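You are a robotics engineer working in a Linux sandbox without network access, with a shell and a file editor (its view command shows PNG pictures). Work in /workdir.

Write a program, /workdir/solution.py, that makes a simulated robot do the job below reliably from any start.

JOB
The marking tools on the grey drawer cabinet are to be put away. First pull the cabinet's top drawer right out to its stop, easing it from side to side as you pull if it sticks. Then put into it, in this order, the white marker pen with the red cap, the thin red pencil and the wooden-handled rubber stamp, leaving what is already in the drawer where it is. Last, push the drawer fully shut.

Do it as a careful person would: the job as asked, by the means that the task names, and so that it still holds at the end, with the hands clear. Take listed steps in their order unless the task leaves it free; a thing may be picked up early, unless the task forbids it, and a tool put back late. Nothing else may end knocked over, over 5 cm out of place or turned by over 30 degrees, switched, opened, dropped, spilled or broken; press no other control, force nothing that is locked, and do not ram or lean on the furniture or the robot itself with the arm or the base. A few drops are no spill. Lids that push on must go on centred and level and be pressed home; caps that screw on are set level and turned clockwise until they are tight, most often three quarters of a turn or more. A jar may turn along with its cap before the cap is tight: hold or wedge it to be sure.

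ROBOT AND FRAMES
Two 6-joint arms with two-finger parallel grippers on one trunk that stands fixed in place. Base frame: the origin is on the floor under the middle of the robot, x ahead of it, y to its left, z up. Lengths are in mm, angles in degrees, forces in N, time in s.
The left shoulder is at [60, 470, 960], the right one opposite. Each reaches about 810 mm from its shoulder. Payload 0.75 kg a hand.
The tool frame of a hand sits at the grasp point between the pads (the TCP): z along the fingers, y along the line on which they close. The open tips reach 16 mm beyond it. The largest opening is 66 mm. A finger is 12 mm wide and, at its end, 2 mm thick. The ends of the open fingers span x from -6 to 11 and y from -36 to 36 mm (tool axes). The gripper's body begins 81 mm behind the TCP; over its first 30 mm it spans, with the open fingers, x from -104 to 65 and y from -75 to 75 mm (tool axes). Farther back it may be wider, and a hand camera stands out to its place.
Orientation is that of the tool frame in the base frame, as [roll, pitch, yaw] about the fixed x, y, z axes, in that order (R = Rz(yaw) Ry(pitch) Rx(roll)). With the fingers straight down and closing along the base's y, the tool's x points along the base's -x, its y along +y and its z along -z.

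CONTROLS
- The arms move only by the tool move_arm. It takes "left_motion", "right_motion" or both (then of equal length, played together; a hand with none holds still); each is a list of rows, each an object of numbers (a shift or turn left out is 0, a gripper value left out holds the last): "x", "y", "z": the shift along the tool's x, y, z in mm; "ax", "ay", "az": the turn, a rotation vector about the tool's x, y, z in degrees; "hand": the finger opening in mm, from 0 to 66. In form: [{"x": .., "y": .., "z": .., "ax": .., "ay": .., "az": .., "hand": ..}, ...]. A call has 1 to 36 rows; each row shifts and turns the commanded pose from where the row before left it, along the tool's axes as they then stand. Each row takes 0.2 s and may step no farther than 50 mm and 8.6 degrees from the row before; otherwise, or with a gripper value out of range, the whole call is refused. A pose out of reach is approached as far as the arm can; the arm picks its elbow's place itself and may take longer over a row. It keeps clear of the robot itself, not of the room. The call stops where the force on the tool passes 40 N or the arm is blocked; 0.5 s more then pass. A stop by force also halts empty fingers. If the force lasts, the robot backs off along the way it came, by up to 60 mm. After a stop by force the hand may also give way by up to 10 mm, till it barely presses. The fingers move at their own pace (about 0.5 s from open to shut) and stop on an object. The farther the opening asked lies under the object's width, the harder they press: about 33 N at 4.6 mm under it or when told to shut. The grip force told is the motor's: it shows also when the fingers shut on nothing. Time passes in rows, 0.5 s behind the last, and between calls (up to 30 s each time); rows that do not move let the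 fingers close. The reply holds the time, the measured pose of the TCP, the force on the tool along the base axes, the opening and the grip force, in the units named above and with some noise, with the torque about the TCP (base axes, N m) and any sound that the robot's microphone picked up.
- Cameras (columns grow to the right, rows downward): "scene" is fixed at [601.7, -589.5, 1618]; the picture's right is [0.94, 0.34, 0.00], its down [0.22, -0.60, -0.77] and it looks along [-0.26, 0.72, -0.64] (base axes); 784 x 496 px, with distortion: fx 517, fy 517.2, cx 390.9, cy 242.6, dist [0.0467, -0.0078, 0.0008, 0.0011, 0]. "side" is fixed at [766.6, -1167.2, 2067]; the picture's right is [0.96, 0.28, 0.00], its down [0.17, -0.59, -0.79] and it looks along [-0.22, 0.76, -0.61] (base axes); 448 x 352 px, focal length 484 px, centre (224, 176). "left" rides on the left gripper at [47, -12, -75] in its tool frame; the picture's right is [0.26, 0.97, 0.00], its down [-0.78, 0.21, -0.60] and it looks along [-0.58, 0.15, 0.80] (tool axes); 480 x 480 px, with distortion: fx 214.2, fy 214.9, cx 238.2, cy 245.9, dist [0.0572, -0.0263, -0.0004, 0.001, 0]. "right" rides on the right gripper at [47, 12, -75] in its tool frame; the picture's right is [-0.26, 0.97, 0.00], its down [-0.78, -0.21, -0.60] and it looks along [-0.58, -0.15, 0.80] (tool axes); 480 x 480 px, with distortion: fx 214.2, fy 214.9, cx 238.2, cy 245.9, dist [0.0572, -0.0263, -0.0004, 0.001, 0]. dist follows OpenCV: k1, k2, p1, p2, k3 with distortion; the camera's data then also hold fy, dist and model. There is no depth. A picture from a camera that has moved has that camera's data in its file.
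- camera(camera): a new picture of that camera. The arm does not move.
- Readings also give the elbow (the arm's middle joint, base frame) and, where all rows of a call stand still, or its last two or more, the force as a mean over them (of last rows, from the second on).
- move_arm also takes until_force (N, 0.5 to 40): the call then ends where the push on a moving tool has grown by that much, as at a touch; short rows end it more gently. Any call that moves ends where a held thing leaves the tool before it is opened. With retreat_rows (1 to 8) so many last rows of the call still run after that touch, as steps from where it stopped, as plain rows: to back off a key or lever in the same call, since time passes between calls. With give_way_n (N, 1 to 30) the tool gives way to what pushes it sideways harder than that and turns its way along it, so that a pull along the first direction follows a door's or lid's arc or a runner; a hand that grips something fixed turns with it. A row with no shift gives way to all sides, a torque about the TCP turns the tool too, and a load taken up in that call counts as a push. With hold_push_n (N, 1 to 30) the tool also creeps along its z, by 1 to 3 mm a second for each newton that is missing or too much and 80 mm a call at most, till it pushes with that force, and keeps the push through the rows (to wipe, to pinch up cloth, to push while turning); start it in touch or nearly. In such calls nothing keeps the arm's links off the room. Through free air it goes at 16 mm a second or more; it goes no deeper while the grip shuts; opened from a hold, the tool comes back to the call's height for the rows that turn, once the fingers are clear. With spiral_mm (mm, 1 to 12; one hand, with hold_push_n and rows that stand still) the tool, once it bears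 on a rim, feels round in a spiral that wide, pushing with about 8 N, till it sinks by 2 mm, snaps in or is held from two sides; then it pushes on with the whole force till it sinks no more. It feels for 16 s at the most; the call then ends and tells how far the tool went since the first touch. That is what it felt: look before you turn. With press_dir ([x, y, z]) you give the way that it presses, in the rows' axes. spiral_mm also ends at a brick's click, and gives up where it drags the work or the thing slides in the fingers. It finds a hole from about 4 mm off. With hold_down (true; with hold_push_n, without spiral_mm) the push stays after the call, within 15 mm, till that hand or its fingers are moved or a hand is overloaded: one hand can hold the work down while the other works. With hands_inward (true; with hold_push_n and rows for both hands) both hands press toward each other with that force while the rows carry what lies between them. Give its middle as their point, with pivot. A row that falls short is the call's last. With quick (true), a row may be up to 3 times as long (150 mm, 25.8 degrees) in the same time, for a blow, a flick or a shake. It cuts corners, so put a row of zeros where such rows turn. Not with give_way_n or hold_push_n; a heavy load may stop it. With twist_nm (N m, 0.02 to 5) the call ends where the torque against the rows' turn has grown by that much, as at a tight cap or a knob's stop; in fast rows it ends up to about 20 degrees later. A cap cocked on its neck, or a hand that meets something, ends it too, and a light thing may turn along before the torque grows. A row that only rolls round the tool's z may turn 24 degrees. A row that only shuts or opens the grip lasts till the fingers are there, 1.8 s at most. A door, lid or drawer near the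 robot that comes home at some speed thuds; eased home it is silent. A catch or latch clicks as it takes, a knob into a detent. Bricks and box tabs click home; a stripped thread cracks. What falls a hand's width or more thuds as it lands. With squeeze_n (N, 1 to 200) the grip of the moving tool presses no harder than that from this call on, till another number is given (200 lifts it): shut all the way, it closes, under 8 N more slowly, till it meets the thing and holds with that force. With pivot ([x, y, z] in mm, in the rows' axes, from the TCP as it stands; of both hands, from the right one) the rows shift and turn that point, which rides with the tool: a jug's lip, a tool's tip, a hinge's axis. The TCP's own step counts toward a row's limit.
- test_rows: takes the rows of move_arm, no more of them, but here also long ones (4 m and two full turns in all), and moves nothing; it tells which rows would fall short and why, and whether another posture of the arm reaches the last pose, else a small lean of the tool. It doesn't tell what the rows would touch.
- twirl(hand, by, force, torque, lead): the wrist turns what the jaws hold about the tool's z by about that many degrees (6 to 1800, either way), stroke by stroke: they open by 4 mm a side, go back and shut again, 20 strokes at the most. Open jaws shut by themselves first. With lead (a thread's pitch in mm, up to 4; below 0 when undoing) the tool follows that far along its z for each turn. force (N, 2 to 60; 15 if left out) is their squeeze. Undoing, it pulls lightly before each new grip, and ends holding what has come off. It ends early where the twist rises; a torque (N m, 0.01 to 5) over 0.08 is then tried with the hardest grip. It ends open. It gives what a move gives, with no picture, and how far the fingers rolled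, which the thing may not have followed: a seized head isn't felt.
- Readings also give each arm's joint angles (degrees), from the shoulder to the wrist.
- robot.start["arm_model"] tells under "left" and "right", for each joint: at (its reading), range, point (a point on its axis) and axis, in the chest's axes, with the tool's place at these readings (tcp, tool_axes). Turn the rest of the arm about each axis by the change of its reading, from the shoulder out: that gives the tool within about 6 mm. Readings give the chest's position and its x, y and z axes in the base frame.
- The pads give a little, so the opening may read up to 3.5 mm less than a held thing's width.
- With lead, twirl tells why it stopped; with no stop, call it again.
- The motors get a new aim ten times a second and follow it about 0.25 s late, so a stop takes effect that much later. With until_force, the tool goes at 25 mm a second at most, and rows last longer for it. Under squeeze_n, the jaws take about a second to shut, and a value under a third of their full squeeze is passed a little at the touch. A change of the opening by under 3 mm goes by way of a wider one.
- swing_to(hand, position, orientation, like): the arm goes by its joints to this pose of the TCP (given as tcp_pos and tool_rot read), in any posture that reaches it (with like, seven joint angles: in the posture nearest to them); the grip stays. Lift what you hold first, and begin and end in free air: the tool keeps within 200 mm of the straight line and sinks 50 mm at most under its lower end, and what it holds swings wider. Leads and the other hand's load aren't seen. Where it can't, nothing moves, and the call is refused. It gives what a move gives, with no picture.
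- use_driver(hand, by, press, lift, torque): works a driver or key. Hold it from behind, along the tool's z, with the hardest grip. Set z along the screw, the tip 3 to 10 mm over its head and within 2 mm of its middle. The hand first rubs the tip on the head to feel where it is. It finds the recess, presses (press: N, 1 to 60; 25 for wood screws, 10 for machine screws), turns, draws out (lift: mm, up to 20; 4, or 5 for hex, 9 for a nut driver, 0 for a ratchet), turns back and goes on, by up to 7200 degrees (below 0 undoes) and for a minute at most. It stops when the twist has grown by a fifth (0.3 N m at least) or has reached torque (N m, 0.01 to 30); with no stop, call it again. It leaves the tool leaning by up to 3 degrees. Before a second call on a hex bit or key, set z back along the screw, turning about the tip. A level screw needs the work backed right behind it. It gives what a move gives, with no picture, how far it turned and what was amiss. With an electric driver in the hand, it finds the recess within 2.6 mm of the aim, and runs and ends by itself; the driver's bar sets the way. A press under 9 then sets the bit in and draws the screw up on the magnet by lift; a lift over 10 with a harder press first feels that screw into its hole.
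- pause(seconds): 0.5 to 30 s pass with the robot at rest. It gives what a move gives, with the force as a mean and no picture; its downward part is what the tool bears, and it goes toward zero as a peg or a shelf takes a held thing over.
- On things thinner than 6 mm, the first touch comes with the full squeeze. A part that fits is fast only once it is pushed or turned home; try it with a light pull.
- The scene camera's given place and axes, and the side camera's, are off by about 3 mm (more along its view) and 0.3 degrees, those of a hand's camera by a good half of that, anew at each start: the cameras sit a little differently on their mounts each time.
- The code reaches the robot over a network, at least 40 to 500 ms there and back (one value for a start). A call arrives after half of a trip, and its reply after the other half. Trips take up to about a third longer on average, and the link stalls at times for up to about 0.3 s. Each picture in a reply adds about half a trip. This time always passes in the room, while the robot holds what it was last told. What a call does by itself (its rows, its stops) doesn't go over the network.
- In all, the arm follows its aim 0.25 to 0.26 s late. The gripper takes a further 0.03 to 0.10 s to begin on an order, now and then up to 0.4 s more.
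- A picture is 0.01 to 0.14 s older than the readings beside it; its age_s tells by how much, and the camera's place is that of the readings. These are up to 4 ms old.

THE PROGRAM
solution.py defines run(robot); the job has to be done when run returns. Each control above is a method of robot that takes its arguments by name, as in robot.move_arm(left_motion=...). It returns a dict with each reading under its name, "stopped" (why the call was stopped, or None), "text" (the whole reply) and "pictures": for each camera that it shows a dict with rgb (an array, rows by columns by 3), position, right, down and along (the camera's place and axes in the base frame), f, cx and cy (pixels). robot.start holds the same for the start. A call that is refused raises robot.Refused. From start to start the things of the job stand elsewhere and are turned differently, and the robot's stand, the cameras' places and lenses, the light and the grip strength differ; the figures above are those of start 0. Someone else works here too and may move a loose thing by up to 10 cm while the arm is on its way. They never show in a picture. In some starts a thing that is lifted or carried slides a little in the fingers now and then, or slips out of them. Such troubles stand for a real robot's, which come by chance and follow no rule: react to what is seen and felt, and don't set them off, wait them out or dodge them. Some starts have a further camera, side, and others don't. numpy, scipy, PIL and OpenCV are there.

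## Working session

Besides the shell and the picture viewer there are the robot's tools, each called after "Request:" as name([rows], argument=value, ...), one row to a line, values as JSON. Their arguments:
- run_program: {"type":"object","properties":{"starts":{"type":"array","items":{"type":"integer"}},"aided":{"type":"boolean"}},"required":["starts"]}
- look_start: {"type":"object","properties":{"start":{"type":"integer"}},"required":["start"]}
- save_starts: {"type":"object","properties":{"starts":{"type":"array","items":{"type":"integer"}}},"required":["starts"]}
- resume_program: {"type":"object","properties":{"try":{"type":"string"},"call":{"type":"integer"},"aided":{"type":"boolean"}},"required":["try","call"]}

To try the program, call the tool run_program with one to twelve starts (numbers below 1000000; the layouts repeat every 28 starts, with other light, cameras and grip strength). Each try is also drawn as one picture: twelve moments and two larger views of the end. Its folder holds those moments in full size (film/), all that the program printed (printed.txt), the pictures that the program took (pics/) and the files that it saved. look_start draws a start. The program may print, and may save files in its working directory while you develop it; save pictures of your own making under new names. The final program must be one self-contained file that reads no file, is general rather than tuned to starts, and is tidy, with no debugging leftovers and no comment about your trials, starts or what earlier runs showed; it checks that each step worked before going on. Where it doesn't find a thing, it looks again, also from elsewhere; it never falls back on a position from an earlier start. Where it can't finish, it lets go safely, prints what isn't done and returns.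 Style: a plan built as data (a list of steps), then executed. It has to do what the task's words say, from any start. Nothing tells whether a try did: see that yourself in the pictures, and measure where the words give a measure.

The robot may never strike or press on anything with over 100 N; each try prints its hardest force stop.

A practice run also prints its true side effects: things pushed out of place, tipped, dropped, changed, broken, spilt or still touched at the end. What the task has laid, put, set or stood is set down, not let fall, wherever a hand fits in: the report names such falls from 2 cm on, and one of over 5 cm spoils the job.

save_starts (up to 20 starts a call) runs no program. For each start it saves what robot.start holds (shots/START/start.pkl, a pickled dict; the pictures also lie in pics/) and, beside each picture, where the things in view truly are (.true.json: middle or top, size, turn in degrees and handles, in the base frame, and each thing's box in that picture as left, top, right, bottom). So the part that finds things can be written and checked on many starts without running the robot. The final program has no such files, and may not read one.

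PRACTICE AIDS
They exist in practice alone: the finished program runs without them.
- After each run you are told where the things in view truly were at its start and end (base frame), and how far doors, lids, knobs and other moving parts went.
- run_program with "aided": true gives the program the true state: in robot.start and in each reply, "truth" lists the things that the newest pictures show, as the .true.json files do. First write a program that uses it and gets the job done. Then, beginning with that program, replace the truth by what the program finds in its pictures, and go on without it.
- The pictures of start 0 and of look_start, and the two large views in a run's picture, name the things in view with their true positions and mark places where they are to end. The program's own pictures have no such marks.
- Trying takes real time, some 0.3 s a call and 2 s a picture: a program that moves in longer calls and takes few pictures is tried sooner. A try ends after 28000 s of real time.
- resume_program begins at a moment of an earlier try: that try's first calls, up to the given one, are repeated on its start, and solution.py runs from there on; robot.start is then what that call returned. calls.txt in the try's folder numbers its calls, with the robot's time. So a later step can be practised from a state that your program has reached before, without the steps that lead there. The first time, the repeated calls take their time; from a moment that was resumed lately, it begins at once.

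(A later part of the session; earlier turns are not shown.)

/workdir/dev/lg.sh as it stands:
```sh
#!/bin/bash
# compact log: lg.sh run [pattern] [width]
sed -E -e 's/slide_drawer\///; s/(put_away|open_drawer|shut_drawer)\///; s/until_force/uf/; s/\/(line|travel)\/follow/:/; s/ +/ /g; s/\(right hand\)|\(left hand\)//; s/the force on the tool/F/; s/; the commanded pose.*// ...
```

Request:
run_program(starts=[0,3,12,20], aided=true)

```text
start 0: the program ran to its end; ended at 397 s after 190 calls; force stops 1, the hardest at 40 N; side effects: marker was dropped, not set down; stamp was dropped, not set down; marker pen was let fall 13 cm into its place; rubber stamp was let fall 8 cm into its place; picture: runs/018_start0/film.png
truly, at the start (base frame, mm): top decal cabinet drawer middle [500.0, 317.0, 855.0], slid to 0.0 (shut 0.0, open 365.0); marker pen middle [541.0, 318.0, 959.0], turned 25.0 degrees; pencil middle [465.0, 440.0, 954.0], turned 13.0 degrees; rubber stamp middle [331.0, 412.0, 988.0], turned 37.0 degrees; tape dispenser middle [602.0, 500.0, 986.0], turned -90.0 degrees; second decal cabinet drawer middle [500.0, 317.0, 742.0], slid to 0.0 (shut 0.0, open 365.0)
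truly, at the end (base frame, mm): top decal cabinet drawer middle [500.0, 317.0, 855.0], slid to -0.0 (shut 0.0, open 365.0); marker pen middle [498.0, 446.0, 837.0], turned -76.0 degrees; pencil middle [433.0, 453.0, 832.0], turned -61.0 degrees; rubber stamp middle [377.0, 454.0, 867.0], turned 60.0 degrees; measuring jug middle [310.0, -760.0, 952.0], turned -130.0 degrees; tape dispenser middle [602.0, 500.0, 986.0], turned -90.0 degrees; large rubber squeegee middle [424.0, 328.0, 831.0], turned -70.0 degrees; kettle switch middle [416.0, -792.0, 918.0], turned to 0.0 degrees (shut 0.0, open 14.0); kettle middle [515.0, -803.0, 994.0], turned -110.0 degrees
truly, parts that move: top decal cabinet drawer slides from 0 (shut) to 365 (open) mm: 0 at the start, 0 to 365 on the way, -0 at the end; second decal cabinet drawer slides from 0 (shut) to 365 (open) mm: 0 at the start, 0 to 0 on the way, 0 at the end; third decal cabinet drawer slides from 0 (shut) to 365 (open) mm: 0 at the start, 0 to 0 on the way, 0 at the end; fourth decal cabinet drawer slides from 0 (shut) to 365 (open) mm: 0 at the start, 0 to 0 on the way, 0 at the end; kettle lid turns from 0 (shut) to 82 (open) degrees: -0 at the start, -0 to -0 on the way, -0 at the end; kettle switch turns from 0 (shut) to 14 (open) degrees: 0 at the start, 0 to 0 on the way, 0 at the end
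done: find the cabinet and the tools
done: pull the top drawer out to its stop
done: look at the top and into the drawer
done: share out the room in the drawer
marker: the left arm was stopped on its way
done: put the marker pen into the drawer
pencil: the pencil slipped from the fingers
done: put the pencil into the drawer
stamp: the left hand can't get to its place
done: put the rubber stamp into the drawer
done: push the drawer shut

start 3: the program ran to its end; ended at 406 s after 198 calls; force stops 1, the hardest at 40 N; side effects: none; picture: runs/018_start3/film.png
truly, at the start (base frame, mm): top decal cabinet drawer middle [500.0, 317.0, 855.0], slid to 0.0 (shut 0.0, open 365.0); marker pen middle [498.0, 274.0, 959.0], turned -170.0 degrees; pencil middle [390.0, 568.0, 954.0], turned 65.0 degrees; rubber stamp middle [331.0, 412.0, 988.0], turned -139.0 degrees; measuring jug middle [310.0, -760.0, 952.0], turned -130.0 degrees; kettle lid middle [525.0, -777.0, 1095.0], turned to -0.0 degrees (shut 0.0, open 82.0); kettle switch middle [416.0, -792.0, 918.0], turned to 0.0 degrees (shut 0.0, open 14.0); kettle middle [515.0, -803.0, 994.0], turned -110.0 degrees
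truly, at the end (base frame, mm): top decal cabinet drawer middle [500.0, 317.0, 855.0], slid to -0.0 (shut 0.0, open 365.0); marker pen middle [508.0, 438.0, 837.0], turned 120.0 degrees; pencil middle [437.0, 444.0, 832.0], turned 120.0 degrees; rubber stamp middle [384.0, 453.0, 867.0], turned 118.0 degrees; measuring jug middle [310.0, -760.0, 952.0], turned -130.0 degrees; kettle lid middle [525.0, -777.0, 1095.0], turned to -0.0 degrees (shut 0.0, open 82.0); large rubber squeegee middle [424.0, 328.0, 831.0], turned -70.0 degrees; tape dispenser middle [630.0, 552.0, 986.0], turned -90.0 degrees; kettle switch middle [416.0, -792.0, 918.0], turned to 0.0 degrees (shut 0.0, open 14.0); kettle middle [515.0, -803.0, 994.0], turned -110.0 degrees
truly, parts that move: top decal cabinet drawer slides from 0 (shut) to 365 (open) mm: 0 at the start, 0 to 365 on the way, -0 at the end; kettle lid turns from 0 (shut) to 82 (open) degrees: -0 at the start, -0 to -0 on the way, -0 at the end; kettle switch turns from 0 (shut) to 14 (open) degrees: 0 at the start, 0 to 0 on the way, 0 at the end; second decal cabinet drawer slides from 0 (shut) to 365 (open) mm: 0 at the start, 0 to 0 on the way, 0 at the end; third decal cabinet drawer slides from 0 (shut) to 365 (open) mm: 0 at the start, 0 to 0 on the way, 0 at the end; fourth decal cabinet drawer slides from 0 (shut) to 365 (open) mm: 0 at the start, 0 to 0 on the way, 0 at the end
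done: find the cabinet and the tools
done: pull the top drawer out to its stop
done: look at the top and into the drawer
done: share out the room in the drawer
marker: the left arm was stopped on its way
done: put the marker pen into the drawer
pencil: the left arm was stopped on its way
done: put the pencil into the drawer
stamp: the left hand can't get to its place
done: put the rubber stamp into the drawer
done: push the drawer shut

start 12: the program ran to its end; ended at 398 s after 172 calls; force stops 1, the hardest at 40 N; side effects: none; picture: runs/018_start12/film.png
truly, at the start (base frame, mm): top decal cabinet drawer middle [450.0, 317.0, 855.0], slid to 0.0 (shut 0.0, open 365.0); marker pen middle [507.0, 251.0, 959.0], turned -83.0 degrees; pencil middle [307.0, 490.0, 954.0], turned -147.0 degrees; rubber stamp middle [318.0, 314.0, 988.0], turned 160.0 degrees; tape dispenser middle [580.0, 548.0, 986.0], turned -90.0 degrees; measuring jug middle [260.0, -760.0, 952.0], turned -130.0 degrees; kettle lid middle [475.0, -777.0, 1095.0], turned to -0.0 degrees (shut 0.0, open 82.0); kettle switch middle [366.0, -792.0, 918.0], turned to 0.0 degrees (shut 0.0, open 14.0); kettle middle [465.0, -803.0, 994.0], turned -110.0 degrees; second decal cabinet drawer middle [450.0, 317.0, 742.0], slid to 0.0 (shut 0.0, open 365.0); kettle base middle [476.0, -773.0, 891.0], turned -110.0 degrees
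truly, at the end (base frame, mm): top decal cabinet drawer middle [450.0, 317.0, 855.0], slid to -0.0 (shut 0.0, open 365.0); marker pen middle [441.0, 446.0, 838.0], turned 135.0 degrees; pencil middle [368.0, 444.0, 832.0], turned 135.0 degrees; rubber stamp middle [332.0, 400.0, 867.0], turned 165.0 degrees; measuring jug middle [260.0, -760.0, 952.0], turned -130.0 degrees; tape dispenser middle [580.0, 548.0, 986.0], turned -90.0 degrees; large rubber squeegee middle [374.0, 328.0, 831.0], turned -70.0 degrees; kettle switch middle [366.0, -792.0, 918.0], turned to 0.0 degrees (shut 0.0, open 14.0); magnifying glass middle [530.0, 372.0, 837.0], turned -90.0 degrees; kettle middle [465.0, -803.0, 994.0], turned -110.0 degrees
truly, parts that move: top decal cabinet drawer slides from 0 (shut) to 365 (open) mm: 0 at the start, 0 to 365 on the way, -0 at the end; kettle lid turns from 0 (shut) to 82 (open) degrees: -0 at the start, -0 to -0 on the way, -0 at the end; kettle switch turns from 0 (shut) to 14 (open) degrees: 0 at the start, 0 to 0 on the way, 0 at the end; second decal cabinet drawer slides from 0 (shut) to 365 (open) mm: 0 at the start, 0 to 0 on the way, 0 at the end; third decal cabinet drawer slides from 0 (shut) to 365 (open) mm: 0 at the start, 0 to 0 on the way, 0 at the end; fourth decal cabinet drawer slides from 0 (shut) to 365 (open) mm: 0 at the start, 0 to 0 on the way, 0 at the end
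done: find the cabinet and the tools
done: pull the top drawer out to its stop
done: look at the top and into the drawer
done: share out the room in the drawer
marker: the left arm was stopped on its way
done: put the marker pen into the drawer
pencil: the left arm was stopped on its way
done: put the pencil into the drawer
done: put the rubber stamp into the drawer
done: push the drawer shut

start 20: the program ran to its end; ended at 404 s after 179 calls; force stops 2, the hardest at 40 N; side effects: none; picture: runs/018_start20/film.png
truly, at the start (base frame, mm): top decal cabinet drawer middle [450.0, 317.0, 855.0], slid to 0.0 (shut 0.0, open 365.0); marker pen middle [402.0, 221.0, 959.0], turned -13.0 degrees; pencil middle [404.0, 498.0, 954.0], turned -63.0 degrees; rubber stamp middle [307.0, 441.0, 988.0], turned -171.0 degrees; tape dispenser middle [580.0, 541.0, 986.0], turned -90.0 degrees; measuring jug middle [260.0, -760.0, 952.0], turned -130.0 degrees; kettle lid middle [475.0, -777.0, 1095.0], turned to -0.0 degrees (shut 0.0, open 82.0); second decal cabinet drawer middle [450.0, 317.0, 742.0], slid to 0.0 (shut 0.0, open 365.0); kettle switch middle [366.0, -792.0, 918.0], turned to 0.0 degrees (shut 0.0, open 14.0); kettle middle [465.0, -803.0, 994.0], turned -110.0 degrees; kettle base middle [476.0, -773.0, 891.0], turned -110.0 degrees
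truly, at the end (base frame, mm): top decal cabinet drawer middle [450.0, 317.0, 855.0], slid to 0.0 (shut 0.0, open 365.0); marker pen middle [409.0, 445.0, 837.0], turned 15.0 degrees; pencil middle [444.0, 305.0, 832.0], turned 101.0 degrees; rubber stamp middle [344.0, 496.0, 843.0], turned -2.0 degrees; measuring jug middle [260.0, -760.0, 952.0], turned -130.0 degrees; tape dispenser middle [580.0, 541.0, 986.0], turned -90.0 degrees; large rubber squeegee middle [374.0, 328.0, 831.0], turned -70.0 degrees; kettle switch middle [366.0, -792.0, 918.0], turned to 0.0 degrees (shut 0.0, open 14.0); kettle middle [465.0, -803.0, 994.0], turned -110.0 degrees; magnifying glass middle [530.0, 372.0, 837.0], turned -90.0 degrees; kettle base middle [476.0, -773.0, 891.0], turned -110.0 degrees
truly, parts that move: top decal cabinet drawer slides from 0 (shut) to 365 (open) mm: 0 at the start, 0 to 365 on the way, 0 at the end; kettle lid turns from 0 (shut) to 82 (open) degrees: -0 at the start, -0 to -0 on the way, -0 at the end; second decal cabinet drawer slides from 0 (shut) to 365 (open) mm: 0 at the start, 0 to 0 on the way, 0 at the end; kettle switch turns from 0 (shut) to 14 (open) degrees: 0 at the start, 0 to 0 on the way, 0 at the end; third decal cabinet drawer slides from 0 (shut) to 365 (open) mm: 0 at the start, 0 to 0 on the way, 0 at the end; fourth decal cabinet drawer slides from 0 (shut) to 365 (open) mm: 0 at the start, 0 to 0 on the way, 0 at the end
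done: find the cabinet and the tools
done: pull the top drawer out to its stop
done: look at the top and into the drawer
done: share out the room in the drawer
marker: the marker isn't where it was
done: put the marker pen into the drawer
pencil: the pencil slipped from the fingers
done: put the pencil into the drawer
stamp: the left arm was stopped on its way
done: put the rubber stamp into the drawer
done: push the drawer shut
```

```bash
cd /workdir; dev/br.sh 018_start0 018_start3 018_start12 018_start20 2>/dev/null | cut -c1-260
```

```text
== 018_start0

0 >>> FAULTS {'marker': [('carry', 0.8)], 'pencil': [('lower', 0.88)], 'stamp': [('lower', 0.14)]} |0s L0
 stroke r 365.0 w8.8 |80.8s L3
 |107.6s L5
stamp [0. 0. -1.] gap 36.0 slack 27.48 awk 0.0 59.56pencil [0.2 0. -1.] gap 22.37 slack 44.76 awk 0.67 58.77 |107.6s L5
marker [0.3 0.1 -0.9] gap 33.95 slack 41.48 awk 1.33 58.77 T-1.2 w15.4 place [6. -124. 837.]
134.8 >>> SLIP marker carry [11.7 -88.8 991.3]
141.6 >>> marker: the left arm was stopped on its waymarker [0.2 -0. -1.] gap 13.23 slack 25.56 awk 4.22 51.0 T0.9 w15.4 place [-4. -104. 837.] T0.3 |184.8s L12
pencil [0.2 0. -1.] gap 22.18 slack 43.93 awk 0.67 59.17 T0.3 w5.9 place [-64. -104. 832.]
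210.1 >>> SLIP pencil lower [-65.3 -102. 879.1]
215.5 >>> pencil: the pencil slipped from the fingerspencil [0.1 -0.2 -1.] gap 19.91 slack 32.2 awk 1.74 61.67 T0.3 w5.9 place [-64. -104. 832.] T0.5 |257.7s L20
stamp [0. 0. -1.] gap 36.0 slack 27.03 awk 0.0 58.8 w24.9 place [-124. -114. 890.]
283.4 >>> SLIP stamp lower [-123.5 -118.3 1012.5]
287.8 >>> stamp: the left hand can't get to its placestamp [0.2 0. -1.] gap 22.53 slack 32.96 awk 0.83 62.05 w25.3 place [-124. -94. 890.] T-2.6 |329.8s L28
 stroke r 0.0 w6.8 <382.0 slide_drawer stopped in row 2 (right hand): F 40 N> |387.6s L31
== 018_start3

0 >>> FAULTS {'marker': [('carry', 0.31)], 'pencil': [('carry', 0.13)], 'stamp': [('lower', 0.82)]} |0s L0
 stroke r 365.0 w8.2 |78.0s L3
 |104.2s L5
stamp [0. 0. -1.] gap 36.0 slack 27.88 awk 0.0 59.52pencil [0.2 0.5 -0.9] gap 11.59 slack 35.13 awk 2.0 51.39 |104.2s L5
marker [0.3 0.1 -0.9] gap 33.95 slack 41.36 awk 1.33 59.14 T5. w15.6 place [6. -124. 837.]
132.8 >>> SLIP marker carry [6.9 13.2 1000.5]
137.4 >>> marker: the left arm was stopped on its waymarker [0.3 -0.1 -0.9] gap 33.95 slack 42.65 awk 1.33 59.13 T1.4 w15.5 place [6. -114. 837.] T4.5 |184.3s L12
pencil [0.1 0.3 -0.9] gap 12.58 slack 38.33 awk 3.48 49.69 T3.9 w5.8 place [-4. -214. 832.]
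206.3 >>> SLIP pencil carry [-70.7 299. 1005.5]
213.8 >>> pencil: the left arm was stopped on its waypencil [-0.1 -0.1 -1.] gap 28.29 slack 16.38 awk 0.67 59.17 T2.1 w5.8 place [-64. -104. 832.] T3.1 |266.7s L19
stamp [-0. 0.2 -1.] gap 35.17 slack 24.5 awk 0.83 58.8 w24.2 place [-114. -104. 890.]
296.0 >>> SLIP stamp lower [-112.4 -114.7 934.5]
300.8 >>> stamp: the left hand can't get to its placestamp [0. 0. -1.] gap 23.88 slack 24.87 awk 0.0 64.34 w24.4 place [-114. -94. 890.] T1.4 |340.7s L27
 stroke r 0.0 w9.0 <391.2 slide_drawer stopped in row 2 (right hand): F 40 N> |396.4s L30
== 018_start12

0 >>> FAULTS {'marker': [('carry', 0.26)], 'pencil': [('carry', 0.58)], 'stamp': [('lift', 0.18)]} |0s L0
 stroke r 365.0 w8.4 |82.1s L3
 |109.2s L5
stamp [0. 0. -1.] gap 36.0 slack 14.15 awk 0.0 60.2pencil [0. 0. -1.] gap 18.16 slack 32.27 awk 0.0 57.82 |109.2s L5
marker [0. 0. -1.] gap 36.0 slack 14.04 awk 0.0 59.01 T0.3 w15.4 place [-24. -94. 837.]
140.0 >>> SLIP marker carry [45.5 13.3 1002.1]
147.2 >>> marker: the left arm was stopped on its waymarker [0.2 0.1 -1.] gap 36.0 slack 24.21 awk 4.22 55.2 T-1. w15.4 place [-14. -104. 837.] T0.4 |197.8s L12
pencil [0. 0. -1.] gap 18.91 slack 33.91 awk 0.0 53.32 T1.4 w5.8 place [-84. -114. 832.]
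221.6 >>> SLIP pencil carry [6.6 67.7 1009.4]
231.7 >>> pencil: the left arm was stopped on its waypencil [0. 0. -1.] gap 36.0 slack 28.86 awk 0.0 57.72 T-2.5 w5.8 place [-84. -104. 832.] T2.8 |279.8s L19
stamp [0. 0. -1.] gap 36.0 slack 28.51 awk 0.0 60.5 w24.6
298.3 >>> SLIP stamp lift [-128.8 123. 1010.2] place [-114. -154. 890.] T5.9 |324.1s L24
 stroke r 0.0 w8.4 <382.4 slide_drawer stopped in row 2 (right hand): F 40 N> |388.6s L27
== 018_start20

0 >>> FAULTS {'marker': [('moved', 0.6)], 'pencil': [('lift', 0.37)], 'stamp': [('carry', 0.29)]} |0s L0
 stroke r 365.0 w7.8 |79.3s L3
 |106.2s L5
stamp [-0.1 0.2 -1.] gap 36.0 slack 20.58 awk 0.83 58.46pencil [-0.2 0.3 -0.9] gap 19.81 slack 18.76 awk 3.48 56.33 |106.2s L5

106.2 >>> MOVED marker 71.99marker [0. 0. -1.] gap 36.0 slack 35.77 awk 0.0 59.39
120.9 >>> marker: the marker isn't where it wasmarker [0. 0. -1.] gap 36.0 slack 33.0 awk 0.0 60.74 T-10.3 w15.6 place [-44. -104. 837.] T2.5 |166.1s L11
pencil [-0.2 0.4 -0.9] gap 16.37 slack 13.0 awk 3.07 56.21 T-2.7 w6.0
189.5 >>> SLIP pencil lift [-39.3 273.8 969.6]
193.3 >>> pencil: the pencil slipped from the fingerspencil [-0.2 0.4 -0.9] gap 21.89 slack 16.42 awk 4.14 56.57 T-0.6 w6.0 place [-4. -244. 832.] T13.1 |266.4s L18
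stamp [0. 0. -1.] gap 36.0 slack 14.67 awk 0.0 58.28 w23.4 place [-74. -54. 890.]
288.4 >>> SLIP stamp carry [-87.6 167.5 1041.6]
293.3 >>> stamp: the left arm was stopped on its waystamp [-0. -0.2 -1.] gap 36.0 slack 38.57 awk 0.67 45.78 T5.4 w26.0 place [-104. -74. 843.] T-0.8 |335.1s L25
 stroke r 0.0 w7.5 <387.1 slide_drawer heard: click stopped in row 2 (right hand): F 40 N> <389.5 slide_drawer stopped in row 2 (right hand): F 40 N> |395.0s L28
```

```bash
cd /workdir; dev/lg.sh 015_start9 'haul' 250 | head -4; dev/lg.sh 018_start20 . 190 | awk '/place \[-4. -244/,/done: put the pencil/' | grep -v -E 'scan|found' | head -16
```

```text
 51.9 l stroke/haul n7 [568.6 112. 875.1] lag [1.4 -9.8 17.6] F [-18.5 23.8 2.7] w 11.9 dr 28.1 out 28.6 6.93
 53.3 l stroke/haul n3 [569. 102.4 874.8] lag [1.3 -8.2 18.1] F [-20.7 28.8 1.9] w 11.9 dr 36.9 out 38.2 5.46
 88.5 r stroke/haul n13 [567.6 40.3 874.1] lag [3.1 -2.4 23.] F [15.5 16.1 -5.4] w 9.5 dr 102.5 out 102.21 4.67
 92.0 r stroke/haul n13 [567.2 -28.9 873.8] lag [3.4 -3.2 20.7] F [15.5 14. -4.1] w 9.5 dr 171.7 out 171.41 5.46
place [-4. -244. 832.] [0.1 -0.5 -0.9] [0. -0. 105.] slack 23.87
 251.9 l go: n36 [463.3 4.9 978.4] lag [-1.2 -2.5 3.3] F [3.5 -4.8 7.2] w 5.2 dr 365.0
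 253.8 l go: n6 [437.6 -18.5 923.7] lag [-1.2 -1.6 3.5] F [0.6 0.2 4.5] w 5.2 dr 365.0
 look20 l err [11. 5.5 8.6 3. 2.1 -1.] chg [4.7 -2. -1.1 0.1 -2.1 1.3 -0.1] sd [4.9 4.2 1.5 1.3 1.1 1.4 1.] 11 0.2 0.2
 255.7 l settle: n3 [438.8 -17.5 877.5] lag [1.9 -0.3 3.9] F [0.6 -1.7 5.1] w 5.2 dr 365.0 miss [-0.6 -1.6 1.4]
 look21 l err [6.3 3.1 4.9 1.7 1.2 -0.6] chg [0. 0. 0. 0. 0. 0. 0.] sd [6.1 6.1 4.6 2.2 2.2 2.2 1.] 0 0.0 0.0
 256.9 l settle: n1 [438.5 -19.1 862.4] lag [5.4 -3.8 9.2] F [-14.2 15.5 3.6] w 5.2 dr 365.0 miss [-0.3 0.1 -1.5]
 258.4 l touch_down: n4 [440. -20.2 857.9] lag [-1.4 0.1 -5.6] F [3.8 -2.2 11.9] w 5.2 dr 365.0 miss [-1.8 1.2 -8.]
 259.6 l touch_down: n3 [441. -21.5 858.] lag [-4.6 -0.3 -9.7] F [3.6 -0.6 14.9] w 5.2 dr 365.0 miss [-2.8 2.5 -12.1]
 261.1 l touch_down: n4 [441.3 -22.2 858.] lag [-4.6 0.6 -13.7] F [0.2 3.8 15.1] w 5.2 dr 365.0 miss [-3.1 3.2 -16.1]  touch [3.1 -3.2 13.1]
 262.0 l set_down/touch_down n1 [441.4 -22.1 858.5] lag [2.3 -3.8 15.8] F [2.6 -1.1 3.] w 5.2 dr 365.0
 263.2 l set_down/set_opening n2 [441.2 -22.3 858.6] lag [2.5 -3.6 15.7] F [-5.3 4.8 -1.] w 28.3 dr 365.0
 265.1 l set_down: n6 [440.1 -21.9 881.4] lag [3.1 -6.3 37.6] F [-1.3 3.1 -10.1] w 28.3 dr 365.0 miss [1.1 -0.4 7.2]
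 266.4 l set_down: n3 [439.5 -18.6 924.1] lag [3.3 -2. 38.1] F [-2.4 1.7 -9.2] w 28.3 dr 365.0 miss [-1.3 -0.4 2.8]
 look22 l err [3.5 1.7 2.7 1. 0.7 -0.3] chg [3.5 -0.4 -3.1 0.3 -1.8 0.5 -0.] sd [5. 4.5 1.2 1.2 1.1 1.1 1.] 16 0.32 0.32
>>> done: put the pencil into the drawer
```

```bash
cd /workdir; cat dev/t23.py dev/fake.py dev/common.py | cut -c1-240
```

```text
# offline: whole placing sequence, optional random moves.  t23.py seed n...
exec(open('/workdir/dev/fake.py').read())
VERB=False; seed=int(sys.argv[1]); rng=np.random.default_rng(seed); ims=[]
M=[]
for run in ('014_start9','014_start37','014_start6','014_start3','014_start4','014_start5','013_start2','013_start25','013_start17'):
    raw=[e for e in pickle.load(open(f'/workdir/runs/{run}/log.pkl','rb')) if len(e.get('clutter',[]))==2]; M.append(raw[3]['clutter'][1].astype(float))
for n in map(int,sys.argv[2:]):
    room=toolroom(n); f=room.floor; f.clutter=M[rng.integers(len(M))].copy(); f.box_clutter(); h=room.picker; t0=time.time()
    for x in room.hands: x.readings=dict(x.readings); x.readings[x.side+'_tcp_pos']=x.rest.p; x.readings[x.side+'_tool_rot']=Rotation.from_matrix(x.rest.R).as_euler('xyz',True)
    keep_places(room,'stamp','pencil'); s=f'{n} berths {len(room.berths)}'
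    for name in SHAPES:
        room.berths.pop(name,None)
        if seed:
            for _ in range(50):
                t=room.tools[name]; P=Pose(t.pose.p+heading(rng.uniform(0,360))*rng.uniform(40,100),turn(UP*rng.uniform(-30,30))@t.pose.R); o=P.place(t.shape.outline())
                if room.top.holds(o).all() and clearance(o,[x.box() for k,x in room.tools.items() if k!=name]+room.top.boxes)>12 and np.linalg.norm(P.p-h.arm.shoulder)<600: t.pose=P; break
        while True:
            try:
                g,b=plan_grasp(room,h,name); pl=b.pose@(g.inverse()@room.tools[name].pose).inverse(); room.tools[name]=b
                s+=f' | {name} sl {h.arm.slack(g):.0f} {h.arm.slack(pl):.0f} gap {f.spare(b.pose.place(b.shape.outline()),[x for k,x in room.tools.items() if k!=name]).min():.0f} lean {np.degrees(np.arccos(min(1,-g.R[2,2]))):.0f}'; break
            except NoRoom:
                s+=' NOROOM'
                if not room.berths: s+=' FAIL'; break
                room.berths.popitem()
    print(s,f'{time.time()-t0:.0f}s',flush=True)
exec(open('/workdir/dev/common.py').read())
def note(*a):
    if VERB: print(*[round(float(x),2) if isinstance(x,(float,np.floating)) else x for x in a])
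VERB=True
def note_move(*a): pass
def note_look(*a): pass
def note_cabinet(*a): pass
class Fake:
    def __init__(s,n):
        s.start=start(n); s.P={k:rpose(s.start,k) for k in LK}; s.d=dict(s.start); s.rows=0; s.trace=[]
    def move_arm(s,left_motion=None,right_motion=None,**k):
        side='left' if left_motion else 'right'
        for r in left_motion or right_motion:
            p=np.array([r['x'],r['y'],r['z']]); a=np.array([r['ax'],r['ay'],r['az']])
            assert np.linalg.norm(p)<=50 and np.linalg.norm(a)<=8.6,(p,a)
            s.P[side]=s.P[side]@Pose(p,turn(a)); s.rows+=1; s.trace.append(s.P[side].p)
        s.d=dict(s.d); s.d[side+'_tcp_pos']=s.P[side].p; s.d[side+'_tool_rot']=Rotation.from_matrix(s.P[side].R).as_euler('xyz',True); s.d[side+'_gripper_width']=max(r['hand'],8)
        return s.d
STICTION=STICTION*0+1e-6
Hand.look=lambda s,*a,**k:(None,None)
def tbox(t,m=5): h=np.array(t['size'])/2+m; return Box(-h,h,Pose(np.array(t['centre']),turn(UP*t['yaw'])))
def fakeroom(n):
    room=Room(Fake(n)); room.cabinet=true_cab(n); room.on_top=[tbox(t) for k,t in truth(n).items() if k in TN.values() or 'tape' in k]; return room
def note_found(*a): pass
def note_scan(*a): pass
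Fake.Refused=RuntimeError
Fake.swing_to=lambda s,**k:s.d
def toolroom(n,rng=None):
    room=Room(Fake(n)); C=room.cabinet=true_cab(n); T=truth(n); room.out=TRAVEL
    room.top=Surface(C,(-HALF_WIDTH,0),(HALF_WIDTH,DEPTH),TOP,(30,12),80,.014); room.top.boxes=[tbox(t,8) for k,t in T.items() if 'tape' in k]
    f=room.floor=Surface(C,(-INSIDE_HALF,-350),(INSIDE_HALF,0),FLOOR,(6,6),45,.028)
    M=list(pickle.load(open('/workdir/dev/clutter.pkl','rb')).values())[1:]; f.clutter=M[n%len(M)].copy(); f.box_clutter()
    for k,tn in TN.items():
        t=T[tn]; sh=SHAPES[k][0]; room.tools[k]=Sighting(sh,Pose(np.array([*t['centre'][:2],TOP+sh.height]),turn(UP*t['yaw'])),1,1)
    return room
import sys,glob,json,pickle,time
exec(''.join(open(f).read() for f in sorted(glob.glob('/workdir/src/[a-y]_*.py'))))
np.set_printoptions(precision=1,suppress=True,linewidth=200)
def start(s): return pickle.load(open(f'/workdir/shots/{s}/start.pkl','rb'))
def truth(s):
    return {t['name']:t for f in glob.glob(f'/workdir/shots/{s}/pics/*.true.json') for t in json.load(open(f))['things']}
def cab_of(t):
    o=unit(t['axis']); H=np.array(t['handles'][0])
    return Pose(np.array([H[0],H[1],0])-(41.5+t['now'])*o,np.column_stack([np.cross(-o,UP),-o,UP]))
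def true_cab(s): return cab_of(truth(s)['top decal cabinet drawer'])
def gam(im,g=.7): return (255*(im/255.)**g).astype(np.uint8)
def draw(v,sc=1,g=.75):
    im=gam(cv2.resize(v.rgb,None,fx=sc,fy=sc),g)
    cs,_=cv2.findContours(cv2.resize(v.seen,None,fx=sc,fy=sc),cv2.RETR_LIST,cv2.CHAIN_APPROX_NONE); cv2.drawContours(im,cs,-1,(0,0,255),1)
    for p,g in zip(*getattr(v,'debug',([],[]))):
        cv2.circle(im,tuple(int(x) for x in np.rint((np.clip(p,-999,9999)+.5)*sc-.5)),1,(0,255,0) if g else (255,0,255),-1)
    return im
def grid(ims,n,name='dev/a.png'):
    h=max(i.shape[0] for i in ims); w=max(i.shape[1] for i in ims)
    ims=[np.pad(i,((0,h-i.shape[0]),(0,w-i.shape[1]),(0,0))) for i in ims]
    while len(ims)%n: ims.append(ims[0]*0)
    cv2.imwrite('/workdir/'+name,np.vstack([np.hstack(ims[i:i+n]) for i in range(0,len(ims),n)])[...,::-1])
def rpose(d,side): return Pose(np.array(d[side+'_tcp_pos'],float),Rotation.from_euler('xyz',d[side+'_tool_rot'],degrees=True).as_matrix())
_d=start(0); LK={s:Linkage(_d['arm_model'][s],np.array([0,0,960.])) for s in ('left','right')}
def mkview(d,c):
    v=View(d['pictures'][c])
    if c in LK:
        P=rpose(d,c); v.pivot=P.p
        for f in np.split(P.place(finger_points(d[c+'_gripper_width'])),2): v.cover(f,5)
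        v.seen[-20:]=0
    else:
        cube=np.array(list(product((-1,1),repeat=3)))*26
        for s in LK:
            P=rpose(d,s); links=LK[s].forward(LK[s].angles(P))[1]
            for a,b in ((LK[s].shoulder,links[5]),(links[5],links[-1])): v.cover(np.vstack([a+cube,b+cube]))
            v.cover(P.place(np.vstack([GRIPPER_BODY,finger_points(66)])))
    return v
TN={'marker':'marker pen','pencil':'pencil','stamp':'rubber stamp'}
def topgrey(v,C):
    P=C.place([(x,y,950) for x in range(-190,191,20) for y in range(15,440,20)]); uv=v.project(P); uv=uv[v.sample(v.seen,uv)>0]
    f=colour_features(v.rgb); return np.array([np.median(v.sample(f[...,k],uv)) for k in range(3)])

def loadlog(run):
    out=[]
    for e in pickle.load(open(f'/workdir/runs/{run}/log.pkl','rb')):
        v=View.__new__(View); v.__dict__.update(e['view']); v.pose=Pose(*e['pose']); v.grey=np.log(v.rgb.astype(np.float32).mean(2)+12)
        v.tag=e['tag']; v.truth=e['truth']; v.out=e['out']; v.cab=e['cab'] and Pose(*e['cab']); out.append(v)
    return out
```

```bash
cd /workdir; for r in 018_start0 018_start3 018_start12 015_start10 015_start9 015_start7; do echo $r; dev/lg.sh $r . 250 | awk '/done: put the rubber/,0' | grep -E 'haul|leave_handle n2' | tail -7 | sed -E 's/stroke\/haul//; s/\[[^]]*\] lag/lag/' | cut -c1-130; done
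```

```text
018_start0
 376.3 r  n13 lag [0.8 3.4 11.5] F [-15.6 -22.4 8.6] w 6.8 dr 17.6 out 15.11 1.64
 377.6 r  n3 lag [0.3 2.8 13.4] F [-14.9 -21.2 7.1] w 6.8 dr 9.0 out 6.51 1.02
 378.7 r  n2 lag [0.3 3. 13.2] F [-14.4 -20.5 6.8] w 6.8 dr 6.1 out 3.71 1.22
 379.8 r  n2 lag [0.4 2.9 13.4] F [-13.8 -19.5 7.1] w 6.8 dr 2.9 out 0.61 1.11
 380.9 r  n2 lag [0.1 3.3 13.6] F [-16.2 -24.1 7.4] w 6.8 dr 0.3 heard: click out -1.99 1.5
 382.0 r  n2 lag [-0.1 5.3 13.7] F [2. -0.4 0.7] w 6.8 dr -0.0 stopped in row 2 : F passed its limit at 40 N  out -2.99 -1.82
 383.1 r leave_handle n2 lag [0.3 1.9 13.4] F [1.4 0.4 -3.4] w 6.8 dr -0.0
018_start3
 385.9 r  n13 lag [2.3 3.3 12.8] F [-14.2 -21.3 5.9] w 9.0 dr 19.6 out 19.27 4.07
 387.1 r  n3 lag [2.4 2.9 13.4] F [-11.6 -19.1 6.7] w 9.0 dr 9.3 out 8.67 3.69
 388.1 r  n2 lag [2.7 3. 13.8] F [-11.9 -18.6 6.3] w 9.0 dr 6.4 out 5.77 3.77
 389.1 r  n2 lag [2.5 3. 13.5] F [-11.3 -18.1 6.9] w 9.0 dr 3.2 out 2.77 3.76
 390.1 r  n2 lag [2.6 2.9 13.6] F [-12.7 -21.6 6.8] w 9.0 dr 0.5 heard: click out -0.33 3.64
 391.2 r  n2 lag [1.9 5.2 14.1] F [-1.9 -5. 1.2] w 9.0 dr -0.0 stopped in row 2 : F passed its limit at 40 N  out -1.03 0.7
 392.2 r leave_handle n2 lag [2.7 -0.5 13.6] F [3.3 5.7 -5.] w 8.9 dr -0.0
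018_start12
 376.1 r  n3 lag [-2.3 6.3 12.6] F [-10.7 -18.1 6.] w 8.1 dr 10.8 out 8.87 3.49
 377.3 r  n2 lag [-2.3 6.2 12.8] F [-11. -18.6 5.8] w 8.1 dr 7.5 out 5.77 3.38
 378.7 r  n2 lag [-2.6 6.7 12.4] F [-10.6 -16.8 6.3] w 8.1 dr 4.9 out 3.27 3.88
 379.9 r  n2 lag [-2.4 6.8 12.9] F [-10.5 -18.1 6.4] w 8.1 dr 2.0 out 0.37 3.97
 381.1 r  n2 lag [-2.7 7.4 13.1] F [-15.5 -30.9 8.4] w 8.1 dr -0.0 heard: click out -2.03 4.56
 382.4 r  n2 lag [-2.7 10.4 13.] F [0. -2.3 1.3] w 8.1 dr -0.0 stopped in row 2 : F passed its limit at 40 N  out -2.03 -2.87
 383.7 r leave_handle n2 lag [-2.5 3.1 12.8] F [4.7 2.6 -6.4] w 8.1 dr -0.0
015_start10
 269.7 r  n13 lag [4.3 0.3 11.] F [-14.8 -14.6 7.] w 7.8 dr 155.3 out 153.07 1.65
 272.9 r  n13 lag [4.5 0.3 12.] F [-14.4 -16.9 8.4] w 7.8 dr 84.5 out 83.08 1.65
 276.2 r  n13 lag [4.2 -0.6 13.1] F [-14.6 -19.4 6.2] w 7.8 dr 12.3 out 12.18 0.85
 277.4 r  n3 lag [5.3 -1.4 15.1] F [-13.4 -18.3 7.6] w 7.8 dr 3.0 out 3.38 0.07
 278.4 r  n2 lag [4.9 -1.2 15.] F [-15. -20.8 8.4] w 7.8 dr 0.4 heard: click out 0.58 0.3
 279.6 r  n2 lag [4.7 0.8 15.4] F [1.1 0.4 0.4] w 7.8 dr -0.0 stopped in row 2 : F passed its limit at 40 N  out -0.43 1.53
 280.6 r leave_handle n2 lag [5.3 -1. 14.8] F [5.9 14.1 -9.8] w 7.8 dr -0.0
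015_start9
 345.1 l  n9 lag [3. 4.3 16.8] F [13.7 -20.7 -3.2] w 11.2 dr 18.3 out 14.71 6.19
 346.5 l  n3 lag [2.1 2. 16.7] F [13.2 -17.1 -0.7] w 11.2 dr 8.2 out 4.41 3.93
 347.8 l  n2 lag [1.9 -0.4 16.1] F [11.9 -13.6 -0.5] w 11.2 dr 3.1 out -0.99 1.54
 349.1 l  n2 lag [1.9 0.8 16.] F [13.3 -16.9 -1.8] w 11.2 dr 1.5 out -2.79 2.76
 350.3 l  n2 lag [2.1 2.6 16.2] F [14.5 -18.5 -3.6] w 11.2 dr 0.4 heard: click out -3.99 4.58
 351.5 l  n2 lag [1.9 4.6 16.2] F [19.1 -21.6 -4.3] w 11.2 dr -0.0 out -4.99 6.62
 352.7 l leave_handle n2 lag [1.9 -1.9 16.1] F [6.9 -5.1 -1.] w 11.2 dr -0.0
015_start7
 266.4 r  n4 lag [-0.9 8.8 18.3] F [-13.3 -18. 5.9] w 8.6 dr 5.0 out 7.59 4.02
 267.4 r  n2 lag [-0.6 8.9 18.9] F [-13.5 -18.1 6.] w 8.6 dr 2.2 out 4.69 4.12
 268.4 r  n2 lag [-1.1 9.5 19.2] F [-21.8 -28.1 10.7] w 8.6 dr -0.0 heard: click out 2.29 4.72
 269.6 r  n2 lag [-1.7 10.3 19.6] F [5.9 5.9 -1.7] w 8.3 dr -0.0 stopped in row 2 : F passed its limit at 40 N  out 0.09 -4.76
 270.6 r  n2 lag [-0.8 7.7 18.9] F [-24.3 -32. 4.3] w 8.3 dr -0.0 out -0.01 2.88
 271.6 r  n2 lag [-1.2 10.5 19.3] F [6.4 7.4 -0.2] w 8.3 dr -0.0 stopped in row 2 : F passed its limit at 40 N  out -0.21 -4.79
 272.7 r leave_handle n2 lag [-0.6 4.8 19.2] F [-1.9 -6.8 -5.3] w 8.3 dr -0.0
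```

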